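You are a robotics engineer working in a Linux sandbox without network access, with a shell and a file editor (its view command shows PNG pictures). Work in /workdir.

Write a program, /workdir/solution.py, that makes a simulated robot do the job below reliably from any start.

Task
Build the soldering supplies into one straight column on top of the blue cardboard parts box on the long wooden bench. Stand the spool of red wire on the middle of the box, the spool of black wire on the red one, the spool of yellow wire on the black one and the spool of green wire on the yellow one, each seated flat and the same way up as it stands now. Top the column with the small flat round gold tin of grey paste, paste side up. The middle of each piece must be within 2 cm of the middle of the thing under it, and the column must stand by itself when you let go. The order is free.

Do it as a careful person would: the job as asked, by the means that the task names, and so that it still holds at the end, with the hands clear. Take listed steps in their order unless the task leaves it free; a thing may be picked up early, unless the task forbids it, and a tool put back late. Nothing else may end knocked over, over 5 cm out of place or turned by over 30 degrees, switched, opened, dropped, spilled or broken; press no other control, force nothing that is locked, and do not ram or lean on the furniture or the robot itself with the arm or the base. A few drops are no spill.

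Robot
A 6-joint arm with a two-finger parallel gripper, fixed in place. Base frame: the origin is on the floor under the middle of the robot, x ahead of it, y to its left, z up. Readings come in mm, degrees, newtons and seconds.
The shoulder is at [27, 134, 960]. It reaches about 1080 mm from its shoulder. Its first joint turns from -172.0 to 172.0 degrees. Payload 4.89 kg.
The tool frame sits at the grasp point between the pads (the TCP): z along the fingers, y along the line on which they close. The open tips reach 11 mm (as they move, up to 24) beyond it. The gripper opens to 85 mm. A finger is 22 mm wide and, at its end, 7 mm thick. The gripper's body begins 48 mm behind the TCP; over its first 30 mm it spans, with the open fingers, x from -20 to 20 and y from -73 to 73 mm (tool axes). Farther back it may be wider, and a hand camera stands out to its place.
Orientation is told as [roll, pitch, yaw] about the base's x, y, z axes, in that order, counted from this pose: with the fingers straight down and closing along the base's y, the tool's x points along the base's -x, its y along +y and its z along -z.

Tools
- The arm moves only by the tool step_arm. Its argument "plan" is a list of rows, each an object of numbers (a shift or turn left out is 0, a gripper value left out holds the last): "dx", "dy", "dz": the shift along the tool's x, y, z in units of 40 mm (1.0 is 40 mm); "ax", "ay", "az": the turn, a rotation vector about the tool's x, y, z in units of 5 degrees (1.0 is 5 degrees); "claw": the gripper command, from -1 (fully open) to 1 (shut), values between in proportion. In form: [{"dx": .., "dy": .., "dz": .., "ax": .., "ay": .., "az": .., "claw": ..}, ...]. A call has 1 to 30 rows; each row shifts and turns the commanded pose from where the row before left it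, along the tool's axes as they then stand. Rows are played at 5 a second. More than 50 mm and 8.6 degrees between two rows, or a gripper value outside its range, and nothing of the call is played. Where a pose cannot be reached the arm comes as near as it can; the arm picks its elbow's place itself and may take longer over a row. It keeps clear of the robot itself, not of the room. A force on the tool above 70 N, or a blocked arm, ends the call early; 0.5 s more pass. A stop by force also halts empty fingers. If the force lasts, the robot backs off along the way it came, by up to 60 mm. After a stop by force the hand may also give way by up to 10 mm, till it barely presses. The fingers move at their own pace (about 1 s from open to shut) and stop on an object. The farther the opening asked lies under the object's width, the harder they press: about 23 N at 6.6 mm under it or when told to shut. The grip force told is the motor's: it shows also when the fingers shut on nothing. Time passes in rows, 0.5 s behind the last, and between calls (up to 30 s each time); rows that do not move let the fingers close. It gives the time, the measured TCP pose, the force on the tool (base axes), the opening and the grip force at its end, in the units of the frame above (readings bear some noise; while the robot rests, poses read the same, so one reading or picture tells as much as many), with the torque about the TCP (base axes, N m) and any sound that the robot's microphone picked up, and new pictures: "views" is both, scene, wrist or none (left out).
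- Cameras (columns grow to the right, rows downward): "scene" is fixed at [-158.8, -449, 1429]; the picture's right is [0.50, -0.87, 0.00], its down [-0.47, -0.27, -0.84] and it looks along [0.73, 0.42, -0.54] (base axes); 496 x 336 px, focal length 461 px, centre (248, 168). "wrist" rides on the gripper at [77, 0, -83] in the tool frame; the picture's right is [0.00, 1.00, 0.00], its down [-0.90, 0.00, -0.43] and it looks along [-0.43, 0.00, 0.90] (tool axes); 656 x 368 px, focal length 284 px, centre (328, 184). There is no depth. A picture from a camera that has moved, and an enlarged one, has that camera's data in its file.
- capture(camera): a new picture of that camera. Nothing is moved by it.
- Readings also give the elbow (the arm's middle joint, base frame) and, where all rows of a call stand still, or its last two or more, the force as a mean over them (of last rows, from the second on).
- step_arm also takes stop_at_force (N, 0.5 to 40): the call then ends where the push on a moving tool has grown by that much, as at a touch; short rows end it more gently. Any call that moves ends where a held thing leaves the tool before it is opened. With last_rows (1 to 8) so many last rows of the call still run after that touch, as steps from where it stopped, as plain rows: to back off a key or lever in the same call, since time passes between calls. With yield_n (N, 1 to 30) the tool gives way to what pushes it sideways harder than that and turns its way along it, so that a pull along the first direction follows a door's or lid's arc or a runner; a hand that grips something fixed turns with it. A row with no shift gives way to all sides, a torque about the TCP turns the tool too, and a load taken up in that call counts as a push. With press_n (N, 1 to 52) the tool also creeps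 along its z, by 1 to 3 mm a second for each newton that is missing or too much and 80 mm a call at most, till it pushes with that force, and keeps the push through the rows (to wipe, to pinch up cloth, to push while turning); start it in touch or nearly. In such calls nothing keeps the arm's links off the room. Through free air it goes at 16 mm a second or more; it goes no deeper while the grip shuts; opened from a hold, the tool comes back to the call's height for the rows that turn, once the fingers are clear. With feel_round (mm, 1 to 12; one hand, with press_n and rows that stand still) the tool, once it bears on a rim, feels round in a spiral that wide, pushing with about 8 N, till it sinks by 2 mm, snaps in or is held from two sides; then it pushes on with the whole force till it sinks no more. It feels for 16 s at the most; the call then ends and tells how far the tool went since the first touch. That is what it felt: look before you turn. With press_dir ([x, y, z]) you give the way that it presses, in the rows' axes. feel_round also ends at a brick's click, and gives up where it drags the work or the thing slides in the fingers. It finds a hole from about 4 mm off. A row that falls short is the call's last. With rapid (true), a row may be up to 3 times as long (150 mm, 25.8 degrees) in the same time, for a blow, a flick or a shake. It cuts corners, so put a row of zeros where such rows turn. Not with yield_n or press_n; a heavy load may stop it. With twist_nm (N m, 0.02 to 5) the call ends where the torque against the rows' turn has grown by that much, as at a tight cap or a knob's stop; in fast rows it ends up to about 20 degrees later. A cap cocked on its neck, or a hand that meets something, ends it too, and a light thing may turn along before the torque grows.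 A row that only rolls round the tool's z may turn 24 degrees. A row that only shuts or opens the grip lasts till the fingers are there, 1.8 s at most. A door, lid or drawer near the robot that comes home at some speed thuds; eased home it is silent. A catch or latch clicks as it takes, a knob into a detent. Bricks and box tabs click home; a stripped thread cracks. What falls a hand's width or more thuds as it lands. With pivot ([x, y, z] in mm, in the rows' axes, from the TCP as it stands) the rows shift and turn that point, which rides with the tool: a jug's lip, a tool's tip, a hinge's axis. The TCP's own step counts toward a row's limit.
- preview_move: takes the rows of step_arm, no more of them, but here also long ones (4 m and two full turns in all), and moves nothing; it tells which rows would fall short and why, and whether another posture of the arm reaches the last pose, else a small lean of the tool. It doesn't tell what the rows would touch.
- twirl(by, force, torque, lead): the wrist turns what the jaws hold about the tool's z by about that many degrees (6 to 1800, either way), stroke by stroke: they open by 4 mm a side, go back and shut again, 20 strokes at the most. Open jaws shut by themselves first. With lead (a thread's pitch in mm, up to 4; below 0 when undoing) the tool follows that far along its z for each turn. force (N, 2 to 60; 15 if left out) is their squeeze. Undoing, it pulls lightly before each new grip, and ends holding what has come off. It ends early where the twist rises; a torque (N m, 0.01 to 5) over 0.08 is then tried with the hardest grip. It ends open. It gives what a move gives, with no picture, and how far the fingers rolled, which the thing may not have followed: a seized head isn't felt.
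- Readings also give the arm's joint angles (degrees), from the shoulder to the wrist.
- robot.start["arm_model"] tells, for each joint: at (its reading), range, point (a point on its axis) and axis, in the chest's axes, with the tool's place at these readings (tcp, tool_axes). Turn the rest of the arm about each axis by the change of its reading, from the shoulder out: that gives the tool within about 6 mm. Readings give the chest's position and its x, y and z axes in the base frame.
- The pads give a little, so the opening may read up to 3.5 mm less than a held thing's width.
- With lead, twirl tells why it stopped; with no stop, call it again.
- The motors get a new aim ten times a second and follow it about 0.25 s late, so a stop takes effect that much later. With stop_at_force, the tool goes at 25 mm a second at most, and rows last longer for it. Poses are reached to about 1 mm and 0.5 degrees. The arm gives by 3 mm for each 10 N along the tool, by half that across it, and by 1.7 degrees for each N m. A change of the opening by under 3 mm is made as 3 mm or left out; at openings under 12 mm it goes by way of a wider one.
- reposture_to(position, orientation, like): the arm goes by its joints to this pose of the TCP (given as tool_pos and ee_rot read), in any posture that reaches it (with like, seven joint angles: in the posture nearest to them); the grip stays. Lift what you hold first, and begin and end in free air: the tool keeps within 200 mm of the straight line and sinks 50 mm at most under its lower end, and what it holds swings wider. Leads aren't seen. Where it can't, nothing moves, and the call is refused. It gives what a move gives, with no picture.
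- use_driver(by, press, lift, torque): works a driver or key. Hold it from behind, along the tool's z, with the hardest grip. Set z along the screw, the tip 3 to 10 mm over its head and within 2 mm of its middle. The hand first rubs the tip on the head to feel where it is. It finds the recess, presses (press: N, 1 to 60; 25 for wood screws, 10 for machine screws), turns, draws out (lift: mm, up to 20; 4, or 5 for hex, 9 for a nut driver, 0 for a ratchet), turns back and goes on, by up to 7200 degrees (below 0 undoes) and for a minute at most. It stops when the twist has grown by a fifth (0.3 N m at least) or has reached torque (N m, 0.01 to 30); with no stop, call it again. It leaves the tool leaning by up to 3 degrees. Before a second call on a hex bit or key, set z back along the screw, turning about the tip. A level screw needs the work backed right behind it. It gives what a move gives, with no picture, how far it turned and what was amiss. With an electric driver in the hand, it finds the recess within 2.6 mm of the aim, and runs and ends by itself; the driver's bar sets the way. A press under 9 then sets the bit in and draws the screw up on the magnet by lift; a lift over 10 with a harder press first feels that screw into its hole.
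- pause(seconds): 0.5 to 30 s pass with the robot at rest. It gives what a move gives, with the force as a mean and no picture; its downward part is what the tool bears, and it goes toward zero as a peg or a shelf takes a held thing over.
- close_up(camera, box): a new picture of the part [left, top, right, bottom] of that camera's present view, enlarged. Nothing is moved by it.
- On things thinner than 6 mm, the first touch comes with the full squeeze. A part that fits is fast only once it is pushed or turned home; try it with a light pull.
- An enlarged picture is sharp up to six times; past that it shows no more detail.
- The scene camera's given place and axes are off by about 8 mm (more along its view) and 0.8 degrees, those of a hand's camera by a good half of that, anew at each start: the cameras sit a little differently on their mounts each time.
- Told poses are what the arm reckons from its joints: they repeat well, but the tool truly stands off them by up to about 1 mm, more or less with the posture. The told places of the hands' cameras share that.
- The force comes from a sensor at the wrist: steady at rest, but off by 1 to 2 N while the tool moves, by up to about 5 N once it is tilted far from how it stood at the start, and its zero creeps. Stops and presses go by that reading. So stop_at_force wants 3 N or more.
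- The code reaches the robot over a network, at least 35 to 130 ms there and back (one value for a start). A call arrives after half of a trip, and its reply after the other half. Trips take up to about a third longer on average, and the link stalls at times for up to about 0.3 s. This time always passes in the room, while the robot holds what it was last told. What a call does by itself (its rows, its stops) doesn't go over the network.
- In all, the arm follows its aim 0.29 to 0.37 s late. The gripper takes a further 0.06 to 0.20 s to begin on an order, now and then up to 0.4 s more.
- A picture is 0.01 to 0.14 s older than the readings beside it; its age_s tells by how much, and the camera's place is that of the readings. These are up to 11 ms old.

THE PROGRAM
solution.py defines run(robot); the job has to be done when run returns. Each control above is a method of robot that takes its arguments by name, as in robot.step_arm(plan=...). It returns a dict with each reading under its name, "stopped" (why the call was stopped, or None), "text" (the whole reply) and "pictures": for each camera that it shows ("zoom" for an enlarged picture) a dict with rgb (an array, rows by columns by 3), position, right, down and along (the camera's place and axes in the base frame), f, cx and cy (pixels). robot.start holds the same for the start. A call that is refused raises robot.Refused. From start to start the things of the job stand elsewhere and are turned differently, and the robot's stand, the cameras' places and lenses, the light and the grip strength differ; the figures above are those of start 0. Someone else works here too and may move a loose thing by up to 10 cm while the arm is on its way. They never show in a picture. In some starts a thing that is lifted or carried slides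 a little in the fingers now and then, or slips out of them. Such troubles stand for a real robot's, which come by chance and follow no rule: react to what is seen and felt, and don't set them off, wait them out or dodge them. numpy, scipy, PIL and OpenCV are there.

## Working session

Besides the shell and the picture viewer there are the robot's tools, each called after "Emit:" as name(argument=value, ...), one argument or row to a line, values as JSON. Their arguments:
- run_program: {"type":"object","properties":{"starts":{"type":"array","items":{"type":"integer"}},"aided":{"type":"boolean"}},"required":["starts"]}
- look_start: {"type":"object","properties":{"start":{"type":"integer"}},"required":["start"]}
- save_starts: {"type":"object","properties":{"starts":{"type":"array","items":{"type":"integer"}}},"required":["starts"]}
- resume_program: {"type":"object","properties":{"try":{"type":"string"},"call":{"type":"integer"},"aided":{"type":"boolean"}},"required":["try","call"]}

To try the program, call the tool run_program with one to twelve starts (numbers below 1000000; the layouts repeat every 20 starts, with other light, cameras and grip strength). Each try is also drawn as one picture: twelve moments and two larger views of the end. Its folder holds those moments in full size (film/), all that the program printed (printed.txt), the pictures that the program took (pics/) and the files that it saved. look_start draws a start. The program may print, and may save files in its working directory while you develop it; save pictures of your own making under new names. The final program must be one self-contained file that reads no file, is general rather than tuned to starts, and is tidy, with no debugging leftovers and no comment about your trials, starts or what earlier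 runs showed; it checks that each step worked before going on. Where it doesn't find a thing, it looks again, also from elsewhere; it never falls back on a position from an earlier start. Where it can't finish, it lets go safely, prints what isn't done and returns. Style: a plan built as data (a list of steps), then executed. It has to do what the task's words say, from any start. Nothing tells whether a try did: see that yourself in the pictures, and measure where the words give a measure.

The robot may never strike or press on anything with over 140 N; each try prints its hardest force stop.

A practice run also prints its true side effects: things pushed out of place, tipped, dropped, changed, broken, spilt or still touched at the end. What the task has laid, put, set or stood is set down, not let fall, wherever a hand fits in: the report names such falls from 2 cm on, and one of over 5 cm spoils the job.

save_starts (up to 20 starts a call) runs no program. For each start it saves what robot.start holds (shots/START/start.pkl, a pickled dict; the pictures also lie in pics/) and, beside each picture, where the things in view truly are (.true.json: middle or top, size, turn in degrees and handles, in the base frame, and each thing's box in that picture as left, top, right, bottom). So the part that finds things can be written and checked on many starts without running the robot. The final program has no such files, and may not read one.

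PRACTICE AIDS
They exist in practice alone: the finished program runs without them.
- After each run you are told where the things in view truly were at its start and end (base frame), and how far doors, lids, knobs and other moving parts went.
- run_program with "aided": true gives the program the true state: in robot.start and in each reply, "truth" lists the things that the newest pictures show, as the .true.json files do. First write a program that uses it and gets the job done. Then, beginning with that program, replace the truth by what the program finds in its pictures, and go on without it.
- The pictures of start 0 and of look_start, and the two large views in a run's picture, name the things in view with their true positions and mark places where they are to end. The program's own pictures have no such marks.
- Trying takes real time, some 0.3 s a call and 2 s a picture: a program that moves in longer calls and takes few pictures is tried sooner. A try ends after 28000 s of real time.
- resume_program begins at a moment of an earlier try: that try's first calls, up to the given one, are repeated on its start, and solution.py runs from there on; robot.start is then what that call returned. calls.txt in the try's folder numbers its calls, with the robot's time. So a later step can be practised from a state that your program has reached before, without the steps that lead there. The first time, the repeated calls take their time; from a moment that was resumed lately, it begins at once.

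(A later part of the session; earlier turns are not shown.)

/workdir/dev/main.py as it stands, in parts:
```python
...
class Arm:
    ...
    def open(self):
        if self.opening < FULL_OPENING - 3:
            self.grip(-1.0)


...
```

Emit:
run_program(
  starts=[1304,1405,1506,1607,1708,1809,1910,2011],
  aided=false,
)

```text
start 1304: the program ran to its end; ended at 177 s after 104 calls; force stops 0; side effects: none; picture: runs/012_start1304/film.png
truly, at the start (base frame, mm): red wire spool middle [648.0, 43.0, 800.0], turned 12.0 degrees; capacitors box middle [504.0, -49.0, 810.0], turned -97.0 degrees; black wire spool middle [591.0, -181.0, 800.0], turned 14.0 degrees; yellow wire spool middle [667.0, 197.0, 800.0], turned 20.0 degrees; green wire spool middle [631.0, -320.0, 800.0], turned -78.0 degrees; tin of solder paste middle [581.0, -485.0, 786.0], turned -124.0 degrees; silver jack adapter middle [782.0, 155.0, 790.0], turned -90.0 degrees; gold jack adapter middle [782.0, 131.0, 790.0], turned -90.0 degrees; gold jack adapter middle [782.0, 179.0, 790.0], turned -90.0 degrees; silver jack adapter middle [782.0, 201.0, 790.0], turned -90.0 degrees; gold jack adapter middle [782.0, 227.0, 790.0], turned -90.0 degrees; teal adapter tray middle [780.0, 190.0, 790.0], turned -90.0 degrees; silver jack adapter middle [782.0, 251.0, 790.0], turned -90.0 degrees; demo cassette middle [780.0, -15.0, 789.0], turned -90.0 degrees; orange tape tray middle [780.0, -80.0, 788.0], turned -90.0 degrees; turntable pitch fader middle [955.0, 290.0, 853.0], slid to 25.0 (shut 0.0, open 50.0)
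truly, at the end (base frame, mm): red wire spool middle [503.0, -50.0, 860.0], turned 13.0 degrees; capacitors box middle [504.0, -49.0, 810.0], turned -97.0 degrees; black wire spool middle [507.0, -50.0, 900.0], turned 14.0 degrees; yellow wire spool middle [505.0, -49.0, 940.0], turned 31.0 degrees; green wire spool middle [503.0, -48.0, 980.0], turned -71.0 degrees; tin of solder paste middle [504.0, -48.0, 1006.0], turned -59.0 degrees
truly, parts that move: turntable pitch fader slides from 0 (shut) to 50 (open) mm: 25 at the start, 25 to 25 on the way, 25 at the end; rack mains switch slides from 0 (shut) to 12 (open) mm: 0 at the start, 0 to 0 on the way, 0 at the end; monitor amplifier power switch slides from 0 (shut) to 12 (open) mm: 0 at the start, 0 to 0 on the way, 0 at the end; tape recorder record key slides from 0 (shut) to 2 (open) mm: -0 at the start, -0 to -0 on the way, -0 at the end; tape recorder play key slides from 0 (shut) to 2 (open) mm: -0 at the start, -0 to -0 on the way, -0 at the end; tape recorder rewind key slides from 0 (shut) to 2 (open) mm: -0 at the start, -0 to -0 on the way, -0 at the end; tape recorder forward key slides from 0 (shut) to 2 (open) mm: -0 at the start, -0 to -0 on the way, -0 at the end; tape recorder stop key slides from 0 (shut) to 2 (open) mm: -0 at the start, -0 to -0 on the way, -0 at the end
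The red spool stands on the box.
The black spool stands on the red spool.
The yellow spool stands on the black spool.
The green spool stands on the yellow spool.
Setback: a move was stopped in row 5: the held thing left the tool.
The tin stands on the green spool.
The column is built and checked.

start 1405: the program ran to its end; ended at 246 s after 137 calls; force stops 0; side effects: none; picture: runs/012_start1405/film.png
truly, at the start (base frame, mm): red wire spool middle [625.0, 367.0, 800.0], turned -164.0 degrees; capacitors box middle [622.0, 9.0, 810.0], turned -45.0 degrees; black wire spool middle [607.0, -196.0, 800.0], turned -138.0 degrees; yellow wire spool middle [698.0, 464.0, 800.0], turned 23.0 degrees; green wire spool middle [675.0, -488.0, 800.0], turned 80.0 degrees; tin of solder paste middle [759.0, -606.0, 786.0], turned 74.0 degrees; demo cassette middle [880.0, 35.0, 789.0], turned -90.0 degrees; orange tape tray middle [880.0, -30.0, 788.0], turned -90.0 degrees; blank cassette middle [880.0, -95.0, 789.0], turned -90.0 degrees; gold jack adapter middle [882.0, 181.0, 790.0], turned -90.0 degrees
truly, at the end (base frame, mm): red wire spool middle [621.0, 9.0, 860.0], turned -167.0 degrees; capacitors box middle [622.0, 9.0, 810.0], turned -45.0 degrees; black wire spool middle [622.0, 9.0, 900.0], turned -136.0 degrees; yellow wire spool middle [622.0, 9.0, 940.0], turned 26.0 degrees; green wire spool middle [621.0, 10.0, 980.0], turned 81.0 degrees; tin of solder paste middle [620.0, 11.0, 1006.0], turned 39.0 degrees
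truly, parts that move: turntable pitch fader slides from 0 (shut) to 50 (open) mm: 25 at the start, 25 to 25 on the way, 25 at the end; tape recorder record key slides from 0 (shut) to 2 (open) mm: -0 at the start, -0 to -0 on the way, -0 at the end; tape recorder play key slides from 0 (shut) to 2 (open) mm: -0 at the start, -0 to -0 on the way, -0 at the end; tape recorder rewind key slides from 0 (shut) to 2 (open) mm: -0 at the start, -0 to -0 on the way, -0 at the end; tape recorder forward key slides from 0 (shut) to 2 (open) mm: -0 at the start, -0 to -0 on the way, -0 at the end; disc recorder play key slides from 0 (shut) to 2 (open) mm: -0 at the start, -0 to -0 on the way, -0 at the end; disc recorder next key slides from 0 (shut) to 2 (open) mm: -0 at the start, -0 to -0 on the way, -0 at the end; disc tray slides from 0 (shut) to 145 (open) mm: 0 at the start, 0 to 0 on the way, 0 at the end
Setback: a move was stopped in row 8: the held thing left the tool.
The red spool stands on the box.
The black spool stands on the red spool.
Setback: a move was stopped in row 8: the held thing left the tool.
The yellow spool stands on the black spool.
The green spool stands on the yellow spool.
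Setback: a move was stopped in row 5: the held thing left the tool.
Setback: a move was stopped in row 5: the held thing left the tool.
The tin stands on the green spool.
The column is built and checked.

start 1506: the program ran to its end; ended at 157 s after 93 calls; force stops 0; side effects: none; picture: runs/012_start1506/film.png
truly, at the start (base frame, mm): red wire spool middle [480.0, 107.0, 800.0], turned 66.0 degrees; capacitors box middle [625.0, -134.0, 810.0], turned -175.0 degrees; black wire spool middle [494.0, -402.0, 800.0], turned 14.0 degrees; yellow wire spool middle [521.0, 21.0, 800.0], turned 95.0 degrees; green wire spool middle [557.0, -528.0, 800.0], turned -9.0 degrees; tin of solder paste middle [498.0, -642.0, 786.0], turned 179.0 degrees; gold jack adapter middle [782.0, 179.0, 790.0], turned -90.0 degrees; silver jack adapter middle [782.0, 201.0, 790.0], turned -90.0 degrees; silver jack adapter middle [782.0, 155.0, 790.0], turned -90.0 degrees; gold jack adapter middle [782.0, 227.0, 790.0], turned -90.0 degrees; gold jack adapter middle [782.0, 131.0, 790.0], turned -90.0 degrees; silver jack adapter middle [782.0, 251.0, 790.0], turned -90.0 degrees; teal adapter tray middle [780.0, 190.0, 790.0], turned -90.0 degrees; demo cassette middle [780.0, -15.0, 789.0], turned -90.0 degrees
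truly, at the end (base frame, mm): red wire spool middle [626.0, -135.0, 860.0], turned 66.0 degrees; capacitors box middle [625.0, -134.0, 810.0], turned -175.0 degrees; black wire spool middle [626.0, -135.0, 900.0], turned 14.0 degrees; yellow wire spool middle [627.0, -135.0, 940.0], turned 78.0 degrees; green wire spool middle [627.0, -134.0, 980.0], turned 20.0 degrees; tin of solder paste middle [625.0, -135.0, 1006.0], turned 179.0 degrees; blank cassette middle [780.0, -145.0, 789.0], turned -90.0 degrees; orange tape tray middle [780.0, -80.0, 788.0], turned -90.0 degrees; rehearsal cassette middle [800.0, -300.0, 785.0], turned -82.0 degrees; demo cassette middle [780.0, -15.0, 789.0], turned -90.0 degrees
truly, parts that move: rack mains switch slides from 0 (shut) to 12 (open) mm: 0 at the start, 0 to 0 on the way, 0 at the end; monitor amplifier power switch slides from 0 (shut) to 12 (open) mm: 0 at the start, 0 to 0 on the way, 0 at the end; tape recorder record key slides from 0 (shut) to 2 (open) mm: -0 at the start, -0 to -0 on the way, -0 at the end; tape recorder play key slides from 0 (shut) to 2 (open) mm: -0 at the start, -0 to -0 on the way, -0 at the end; tape recorder rewind key slides from 0 (shut) to 2 (open) mm: -0 at the start, -0 to -0 on the way, -0 at the end; master fader slides from 0 (shut) to 60 (open) mm: 0 at the start, 0 to 0 on the way, 0 at the end; tape recorder forward key slides from 0 (shut) to 2 (open) mm: -0 at the start, -0 to -0 on the way, -0 at the end
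The red spool stands on the box.
The black spool stands on the red spool.
The yellow spool stands on the black spool.
The green spool stands on the yellow spool.
The tin stands on the green spool.
The column is built and checked.

start 1607: the program ran to its end; ended at 160 s after 93 calls; force stops 0; side effects: none; picture: runs/012_start1607/film.png
truly, at the start (base frame, mm): red wire spool middle [577.0, 212.0, 800.0], turned 32.0 degrees; capacitors box middle [628.0, -46.0, 810.0], turned 61.0 degrees; black wire spool middle [707.0, -310.0, 800.0], turned -20.0 degrees; yellow wire spool middle [591.0, 379.0, 800.0], turned 106.0 degrees; green wire spool middle [569.0, -387.0, 800.0], turned -151.0 degrees; tin of solder paste middle [721.0, -654.0, 786.0], turned 107.0 degrees
truly, at the end (base frame, mm): red wire spool middle [628.0, -45.0, 860.0], turned 32.0 degrees; capacitors box middle [628.0, -46.0, 810.0], turned 61.0 degrees; black wire spool middle [630.0, -45.0, 900.0], turned -21.0 degrees; yellow wire spool middle [630.0, -45.0, 940.0], turned 106.0 degrees; green wire spool middle [631.0, -45.0, 980.0], turned -151.0 degrees; tin of solder paste middle [623.0, -48.0, 1006.0], turned 137.0 degrees; blank cassette middle [830.0, -145.0, 789.0], turned -90.0 degrees; orange tape tray middle [830.0, -80.0, 788.0], turned -90.0 degrees; demo cassette middle [830.0, -15.0, 789.0], turned -90.0 degrees
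truly, parts that move: turntable pitch fader slides from 0 (shut) to 50 (open) mm: 25 at the start, 25 to 25 on the way, 25 at the end; tape recorder stop key slides from 0 (shut) to 2 (open) mm: -0 at the start, -0 to -0 on the way, -0 at the end; tape recorder forward key slides from 0 (shut) to 2 (open) mm: -0 at the start, -0 to -0 on the way, -0 at the end; tape recorder rewind key slides from 0 (shut) to 2 (open) mm: -0 at the start, -0 to -0 on the way, -0 at the end; tape recorder play key slides from 0 (shut) to 2 (open) mm: -0 at the start, -0 to -0 on the way, -0 at the end; tape recorder record key slides from 0 (shut) to 2 (open) mm: -0 at the start, -0 to -0 on the way, -0 at the end; disc tray slides from 0 (shut) to 145 (open) mm: 0 at the start, 0 to 0 on the way, 0 at the end; monitor amplifier volume knob turns from 0 (shut) to 270 (open) degrees: 0 at the start, 0 to 0 on the way, 0 at the end
The red spool stands on the box.
The black spool stands on the red spool.
The yellow spool stands on the black spool.
The green spool stands on the yellow spool.
The tin stands on the green spool.
The column is built and checked.

start 1708: the program ran to its end; ended at 165 s after 93 calls; force stops 0; side effects: none; picture: runs/012_start1708/film.png
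truly, at the start (base frame, mm): red wire spool middle [493.0, 86.0, 800.0], turned -84.0 degrees; capacitors box middle [578.0, -84.0, 810.0], turned -6.0 degrees; black wire spool middle [604.0, -356.0, 800.0], turned 142.0 degrees; yellow wire spool middle [555.0, 262.0, 800.0], turned 144.0 degrees; green wire spool middle [496.0, -289.0, 800.0], turned -137.0 degrees; tin of solder paste middle [461.0, -461.0, 786.0], turned 87.0 degrees; demo cassette middle [780.0, -65.0, 789.0], turned -90.0 degrees; orange tape tray middle [780.0, -130.0, 788.0], turned -90.0 degrees; blank cassette middle [780.0, -195.0, 789.0], turned -90.0 degrees; silver jack adapter middle [782.0, 105.0, 790.0], turned -90.0 degrees; gold jack adapter middle [782.0, 129.0, 790.0], turned -90.0 degrees; silver jack adapter middle [782.0, 151.0, 790.0], turned -90.0 degrees; teal adapter tray middle [780.0, 140.0, 790.0], turned -90.0 degrees; rehearsal cassette middle [800.0, -350.0, 785.0], turned -82.0 degrees; gold jack adapter middle [782.0, 177.0, 790.0], turned -90.0 degrees; silver jack adapter middle [782.0, 201.0, 790.0], turned -90.0 degrees
truly, at the end (base frame, mm): red wire spool middle [576.0, -83.0, 860.0], turned -64.0 degrees; capacitors box middle [578.0, -84.0, 810.0], turned -6.0 degrees; black wire spool middle [578.0, -85.0, 900.0], turned 166.0 degrees; yellow wire spool middle [576.0, -85.0, 940.0], turned 166.0 degrees; green wire spool middle [578.0, -86.0, 980.0], turned -113.0 degrees; tin of solder paste middle [578.0, -87.0, 1006.0], turned 152.0 degrees; blank cassette middle [780.0, -195.0, 789.0], turned -90.0 degrees; orange tape tray middle [780.0, -130.0, 788.0], turned -90.0 degrees; demo cassette middle [780.0, -65.0, 789.0], turned -90.0 degrees
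truly, parts that move: master fader slides from 0 (shut) to 60 (open) mm: 0 at the start, 0 to 0 on the way, 0 at the end
The red spool stands on the box.
The black spool stands on the red spool.
The yellow spool stands on the black spool.
The green spool stands on the yellow spool.
The tin stands on the green spool.
The column is built and checked.

start 1809: the program ran to its end; ended at 183 s after 110 calls; force stops 0; side effects: none; picture: runs/012_start1809/film.png
truly, at the start (base frame, mm): red wire spool middle [614.0, 207.0, 800.0], turned -155.0 degrees; capacitors box middle [573.0, 23.0, 810.0], turned -164.0 degrees; black wire spool middle [580.0, -176.0, 800.0], turned -177.0 degrees; yellow wire spool middle [650.0, 325.0, 800.0], turned -140.0 degrees; green wire spool middle [632.0, -578.0, 800.0], turned 25.0 degrees; tin of solder paste middle [556.0, -431.0, 786.0], turned 115.0 degrees; orange tape tray middle [830.0, -30.0, 788.0], turned -90.0 degrees; blank cassette middle [830.0, -95.0, 789.0], turned -90.0 degrees; demo cassette middle [830.0, 35.0, 789.0], turned -90.0 degrees; gold jack adapter middle [832.0, 181.0, 790.0], turned -90.0 degrees
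truly, at the end (base frame, mm): red wire spool middle [574.0, 22.0, 860.0], turned -155.0 degrees; capacitors box middle [573.0, 23.0, 810.0], turned -164.0 degrees; black wire spool middle [575.0, 21.0, 900.0], turned -176.0 degrees; yellow wire spool middle [574.0, 20.0, 940.0], turned -140.0 degrees; green wire spool middle [573.0, 20.0, 980.0], turned 25.0 degrees; tin of solder paste middle [574.0, 21.0, 1006.0], turned 74.0 degrees
truly, parts that move: tape recorder rewind key slides from 0 (shut) to 2 (open) mm: -0 at the start, -0 to -0 on the way, -0 at the end; tape recorder play key slides from 0 (shut) to 2 (open) mm: -0 at the start, -0 to -0 on the way, -0 at the end; tape recorder record key slides from 0 (shut) to 2 (open) mm: -0 at the start, -0 to -0 on the way, -0 at the end; turntable pitch fader slides from 0 (shut) to 50 (open) mm: 25 at the start, 25 to 25 on the way, 25 at the end
The red spool stands on the box.
Setback: a move was stopped in row 6: the held thing left the tool.
The black spool stands on the red spool.
The yellow spool stands on the black spool.
The green spool stands on the yellow spool.
The tin stands on the green spool.
The column is built and checked.

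start 1910: the program ran to its end; ended at 162 s after 93 calls; force stops 0; side effects: none; picture: runs/012_start1910/film.png
truly, at the start (base frame, mm): red wire spool middle [746.0, 182.0, 800.0], turned -47.0 degrees; capacitors box middle [684.0, -83.0, 810.0], turned -20.0 degrees; black wire spool middle [741.0, -341.0, 800.0], turned 155.0 degrees; yellow wire spool middle [733.0, 369.0, 800.0], turned 55.0 degrees; green wire spool middle [572.0, -406.0, 800.0], turned -20.0 degrees; tin of solder paste middle [786.0, -553.0, 786.0], turned 33.0 degrees; demo cassette middle [880.0, 35.0, 789.0], turned -90.0 degrees; orange tape tray middle [880.0, -30.0, 788.0], turned -90.0 degrees; blank cassette middle [880.0, -95.0, 789.0], turned -90.0 degrees
truly, at the end (base frame, mm): red wire spool middle [685.0, -85.0, 860.0], turned -47.0 degrees; capacitors box middle [684.0, -83.0, 810.0], turned -20.0 degrees; black wire spool middle [685.0, -87.0, 900.0], turned 156.0 degrees; yellow wire spool middle [684.0, -88.0, 940.0], turned 70.0 degrees; green wire spool middle [684.0, -89.0, 980.0], turned -17.0 degrees; tin of solder paste middle [685.0, -88.0, 1006.0], turned 68.0 degrees; blank cassette middle [880.0, -95.0, 789.0], turned -90.0 degrees; orange tape tray middle [880.0, -30.0, 788.0], turned -90.0 degrees
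truly, parts that move: tape recorder record key slides from 0 (shut) to 2 (open) mm: -0 at the start, -0 to -0 on the way, -0 at the end; tape recorder play key slides from 0 (shut) to 2 (open) mm: -0 at the start, -0 to -0 on the way, -0 at the end; tape recorder stop key slides from 0 (shut) to 2 (open) mm: -0 at the start, -0 to -0 on the way, -0 at the end; tape recorder forward key slides from 0 (shut) to 2 (open) mm: -0 at the start, -0 to -0 on the way, -0 at the end; tape recorder rewind key slides from 0 (shut) to 2 (open) mm: -0 at the start, -0 to -0 on the way, -0 at the end; disc tray slides from 0 (shut) to 145 (open) mm: 0 at the start, 0 to 0 on the way, 0 at the end
The red spool stands on the box.
The black spool stands on the red spool.
The yellow spool stands on the black spool.
The green spool stands on the yellow spool.
The tin stands on the green spool.
The column is built and checked.

start 2011: the program ran to its end; ended at 182 s after 104 calls; force stops 0; side effects: none; picture: runs/012_start2011/film.png
truly, at the start (base frame, mm): red wire spool middle [659.0, 373.0, 800.0], turned -149.0 degrees; capacitors box middle [662.0, -75.0, 810.0], turned 68.0 degrees; black wire spool middle [731.0, -439.0, 800.0], turned 22.0 degrees; yellow wire spool middle [539.0, 199.0, 800.0], turned -111.0 degrees; green wire spool middle [609.0, -440.0, 800.0], turned -43.0 degrees; tin of solder paste middle [520.0, -383.0, 786.0], turned 138.0 degrees; gold jack adapter middle [832.0, 181.0, 790.0], turned -90.0 degrees; silver jack adapter middle [832.0, 205.0, 790.0], turned -90.0 degrees; gold jack adapter middle [832.0, 229.0, 790.0], turned -90.0 degrees; silver jack adapter middle [832.0, 251.0, 790.0], turned -90.0 degrees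; gold jack adapter middle [832.0, 277.0, 790.0], turned -90.0 degrees; teal adapter tray middle [830.0, 240.0, 790.0], turned -90.0 degrees; silver jack adapter middle [832.0, 301.0, 790.0], turned -90.0 degrees; demo cassette middle [830.0, 35.0, 789.0], turned -90.0 degrees
truly, at the end (base frame, mm): red wire spool middle [663.0, -74.0, 860.0], turned -150.0 degrees; capacitors box middle [662.0, -75.0, 810.0], turned 68.0 degrees; black wire spool middle [663.0, -74.0, 900.0], turned 23.0 degrees; yellow wire spool middle [663.0, -74.0, 940.0], turned -117.0 degrees; green wire spool middle [661.0, -75.0, 980.0], turned -43.0 degrees; tin of solder paste middle [661.0, -76.0, 1006.0], turned 176.0 degrees; blank cassette middle [830.0, -95.0, 789.0], turned -90.0 degrees; orange tape tray middle [830.0, -30.0, 788.0], turned -90.0 degrees; rehearsal cassette middle [850.0, -250.0, 785.0], turned -82.0 degrees; demo cassette middle [830.0, 35.0, 789.0], turned -90.0 degrees
truly, parts that move: phono fader slides from 0 (shut) to 60 (open) mm: 0 at the start, 0 to 0 on the way, 0 at the end; tape fader slides from 0 (shut) to 60 (open) mm: 0 at the start, 0 to 0 on the way, 0 at the end; tape recorder record key slides from 0 (shut) to 2 (open) mm: -0 at the start, -0 to -0 on the way, -0 at the end; tape recorder play key slides from 0 (shut) to 2 (open) mm: -0 at the start, -0 to -0 on the way, -0 at the end; monitor amplifier power switch slides from 0 (shut) to 12 (open) mm: 0 at the start, 0 to 0 on the way, 0 at the end; rack mains switch slides from 0 (shut) to 12 (open) mm: 0 at the start, 0 to 0 on the way, 0 at the end; disc tray slides from 0 (shut) to 145 (open) mm: 0 at the start, 0 to 0 on the way, 0 at the end; tape recorder stop key slides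 from 0 (shut) to 2 (open) mm: -0 at the start, -0 to -0 on the way, -0 at the end
The red spool stands on the box.
The black spool stands on the red spool.
Setback: a move was stopped in row 5: the held thing left the tool.
The yellow spool stands on the black spool.
The green spool stands on the yellow spool.
The tin stands on the green spool.
The column is built and checked.
```

View /workdir/runs/012_start1405/film.png

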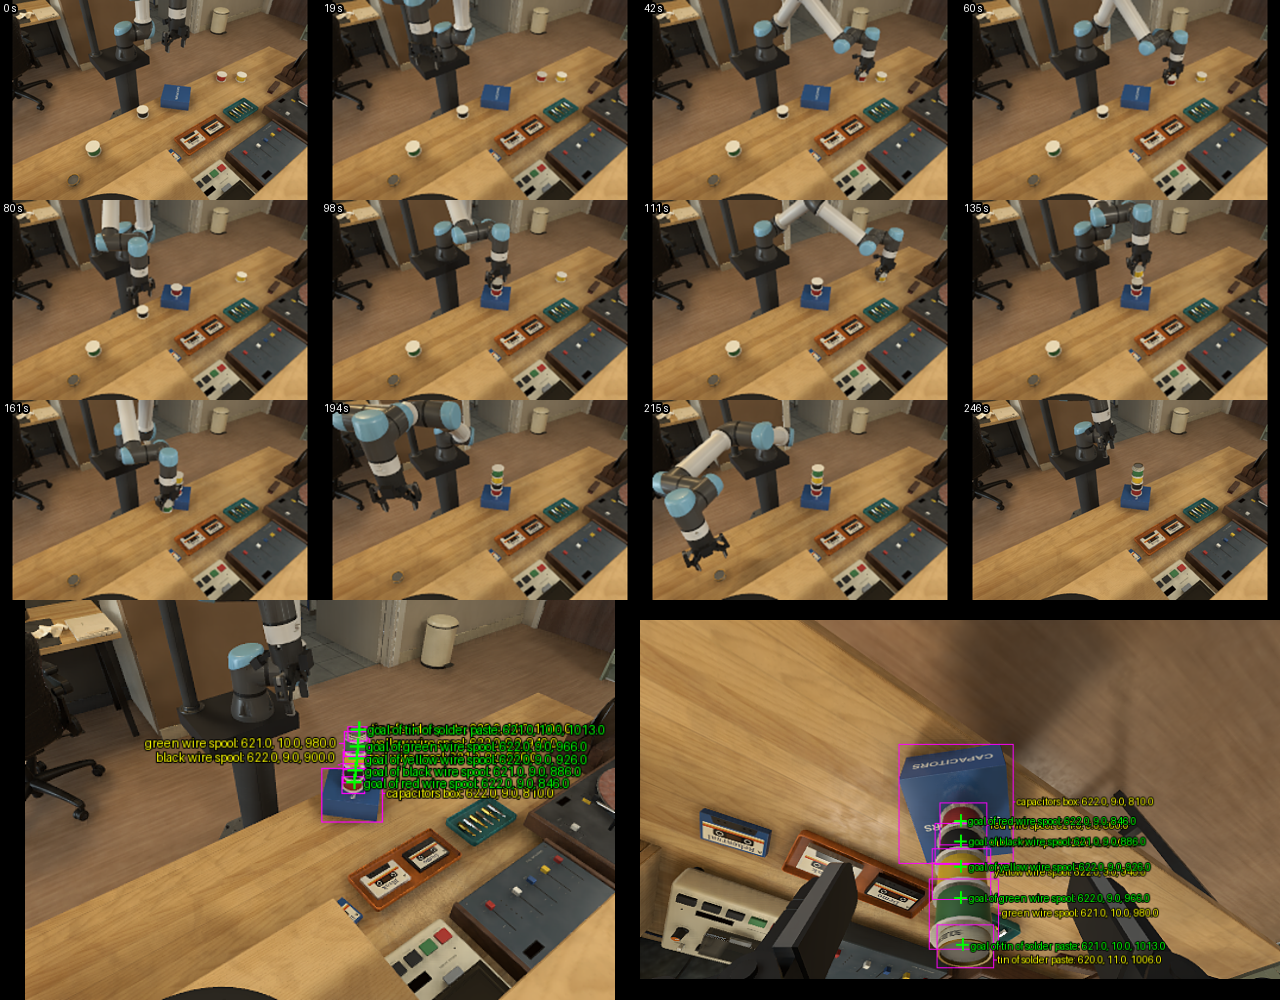

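```bash
cd /workdir && for d in runs/011_* runs/012_*; do echo "$d: slips=$(grep -c -E 'left the tool|slipped out' $d/printed.txt) setbacks=$(grep -c Setback $d/printed.txt) last=$(tail -1 $d/printed.txt)"; done; ls runs/012_start1405; md5sum solution.py
```

```text
runs/011_start1001: slips=0 setbacks=0 last=The column is built and checked.
runs/011_start1102: slips=0 setbacks=0 last=The column is built and checked.
runs/011_start112: slips=0 setbacks=0 last=The column is built and checked.
runs/011_start1203: slips=2 setbacks=2 last=The column is built and checked.
runs/011_start213: slips=0 setbacks=0 last=The column is built and checked.
runs/011_start314: slips=0 setbacks=0 last=The column is built and checked.
runs/011_start415: slips=0 setbacks=0 last=The column is built and checked.
runs/011_start516: slips=0 setbacks=0 last=The column is built and checked.
runs/011_start617: slips=0 setbacks=0 last=The column is built and checked.
runs/011_start718: slips=0 setbacks=0 last=The column is built and checked.
runs/011_start819: slips=0 setbacks=0 last=The column is built and checked.
runs/011_start900: slips=2 setbacks=2 last=The column is built and checked.
runs/012_start1304: slips=1 setbacks=1 last=The column is built and checked.
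runs/012_start1405: slips=4 setbacks=4 last=The column is built and checked.
runs/012_start1506: slips=0 setbacks=0 last=The column is built and checked.
runs/012_start1607: slips=0 setbacks=0 last=The column is built and checked.
runs/012_start1708: slips=0 setbacks=0 last=The column is built and checked.
runs/012_start1809: slips=1 setbacks=1 last=The column is built and checked.
runs/012_start1910: slips=0 setbacks=0 last=The column is built and checked.
runs/012_start2011: slips=1 setbacks=1 last=The column is built and checked.
calls.txt
film
film.png
pics
printed.txt
solution.py
d7fc86da347cee9a213f1e52183b5fc5  solution.py
```

```bash
cd /workdir && ls runs/012_start1405/pics | tail -4 && python3 - <<'E'
import glob, os
from PIL import Image, ImageDraw
ds = sorted(glob.glob('runs/011_*')) + sorted(glob.glob('runs/012_*'))
W,H=256,340
sheet = Image.new('RGB',(W*7,H*3))
for i,d in enumerate(ds):
    p = sorted(glob.glob(d+'/pics/*wrist*.png'))[-1]
    im = Image.open(p).convert('RGB')
    w,h = im.size
    c = im.crop((w//2-100, h-266, w//2+100, h)).resize((W,H), Image.LANCZOS)
    ImageDraw.Draw(c).text((4,4), d.split('start')[1], fill=(255,255,0))
    sheet.paste(c,((i%7)*W,(i//7)*H))
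sheet.save('dev/final_sheet.png')
print(len(ds))
E
```

```text
164_wrist.json
164_wrist.png
166_wrist.json
166_wrist.png
20
```

View /workdir/dev/final_sheet.png

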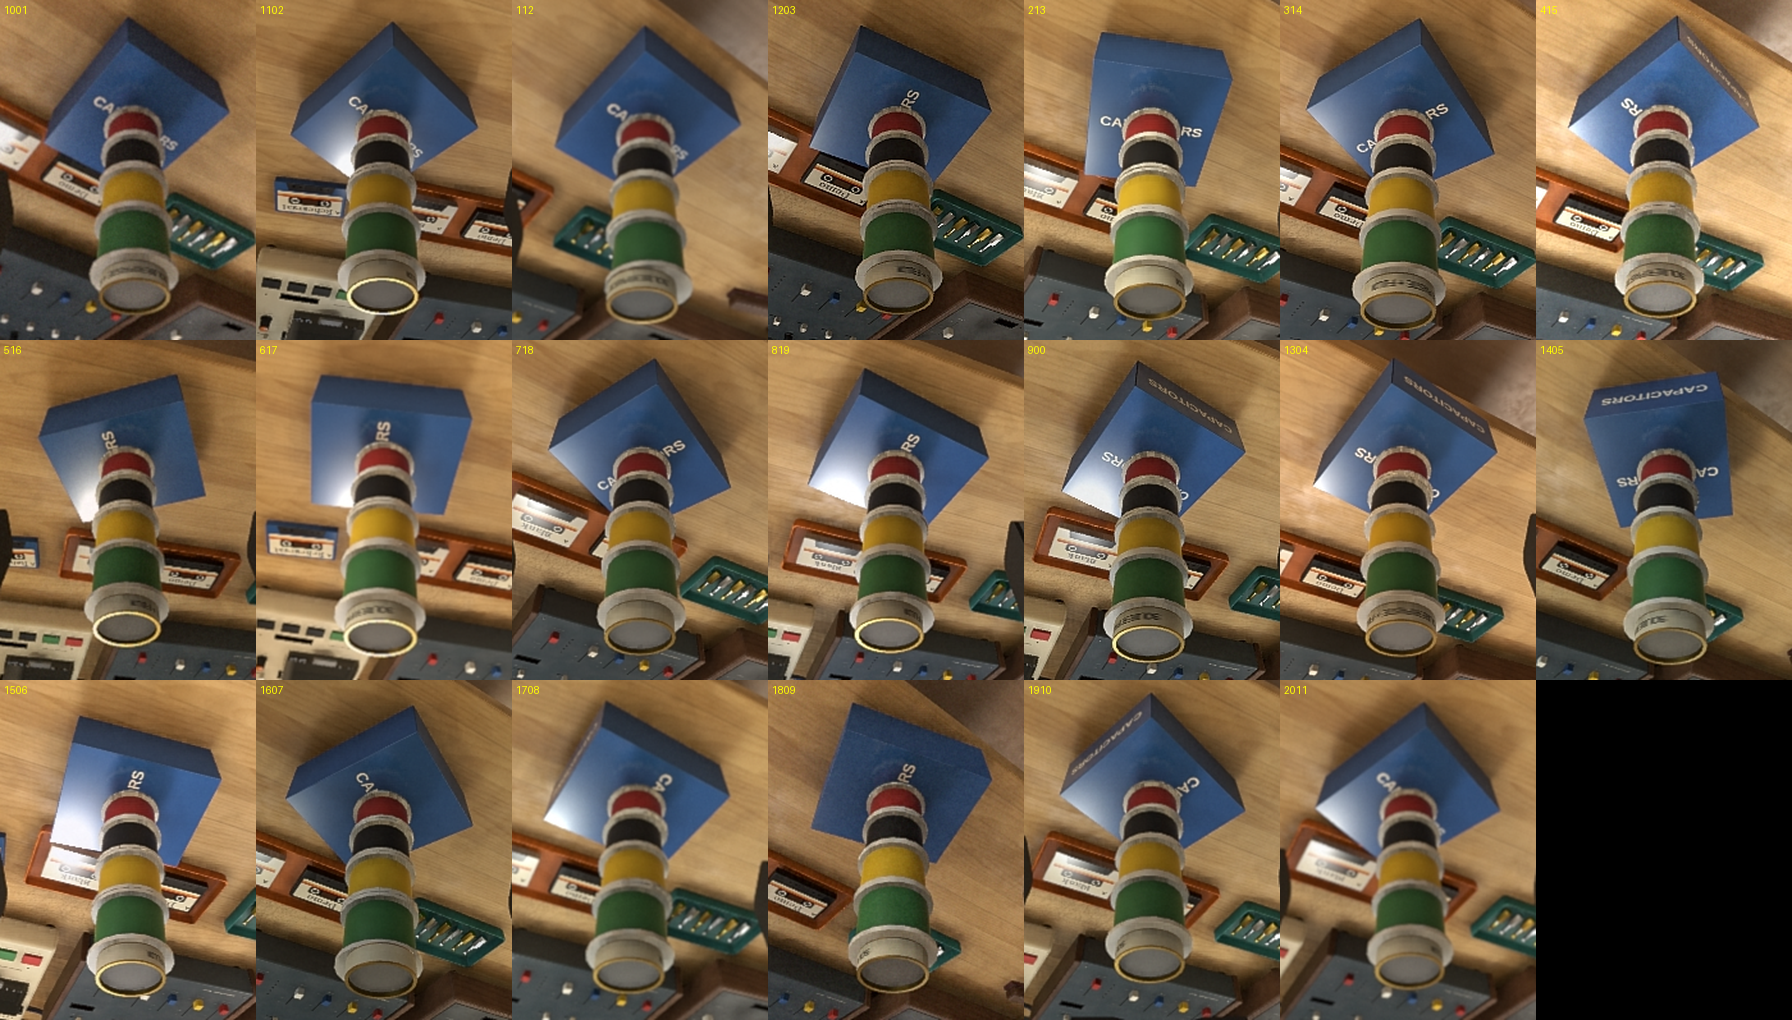

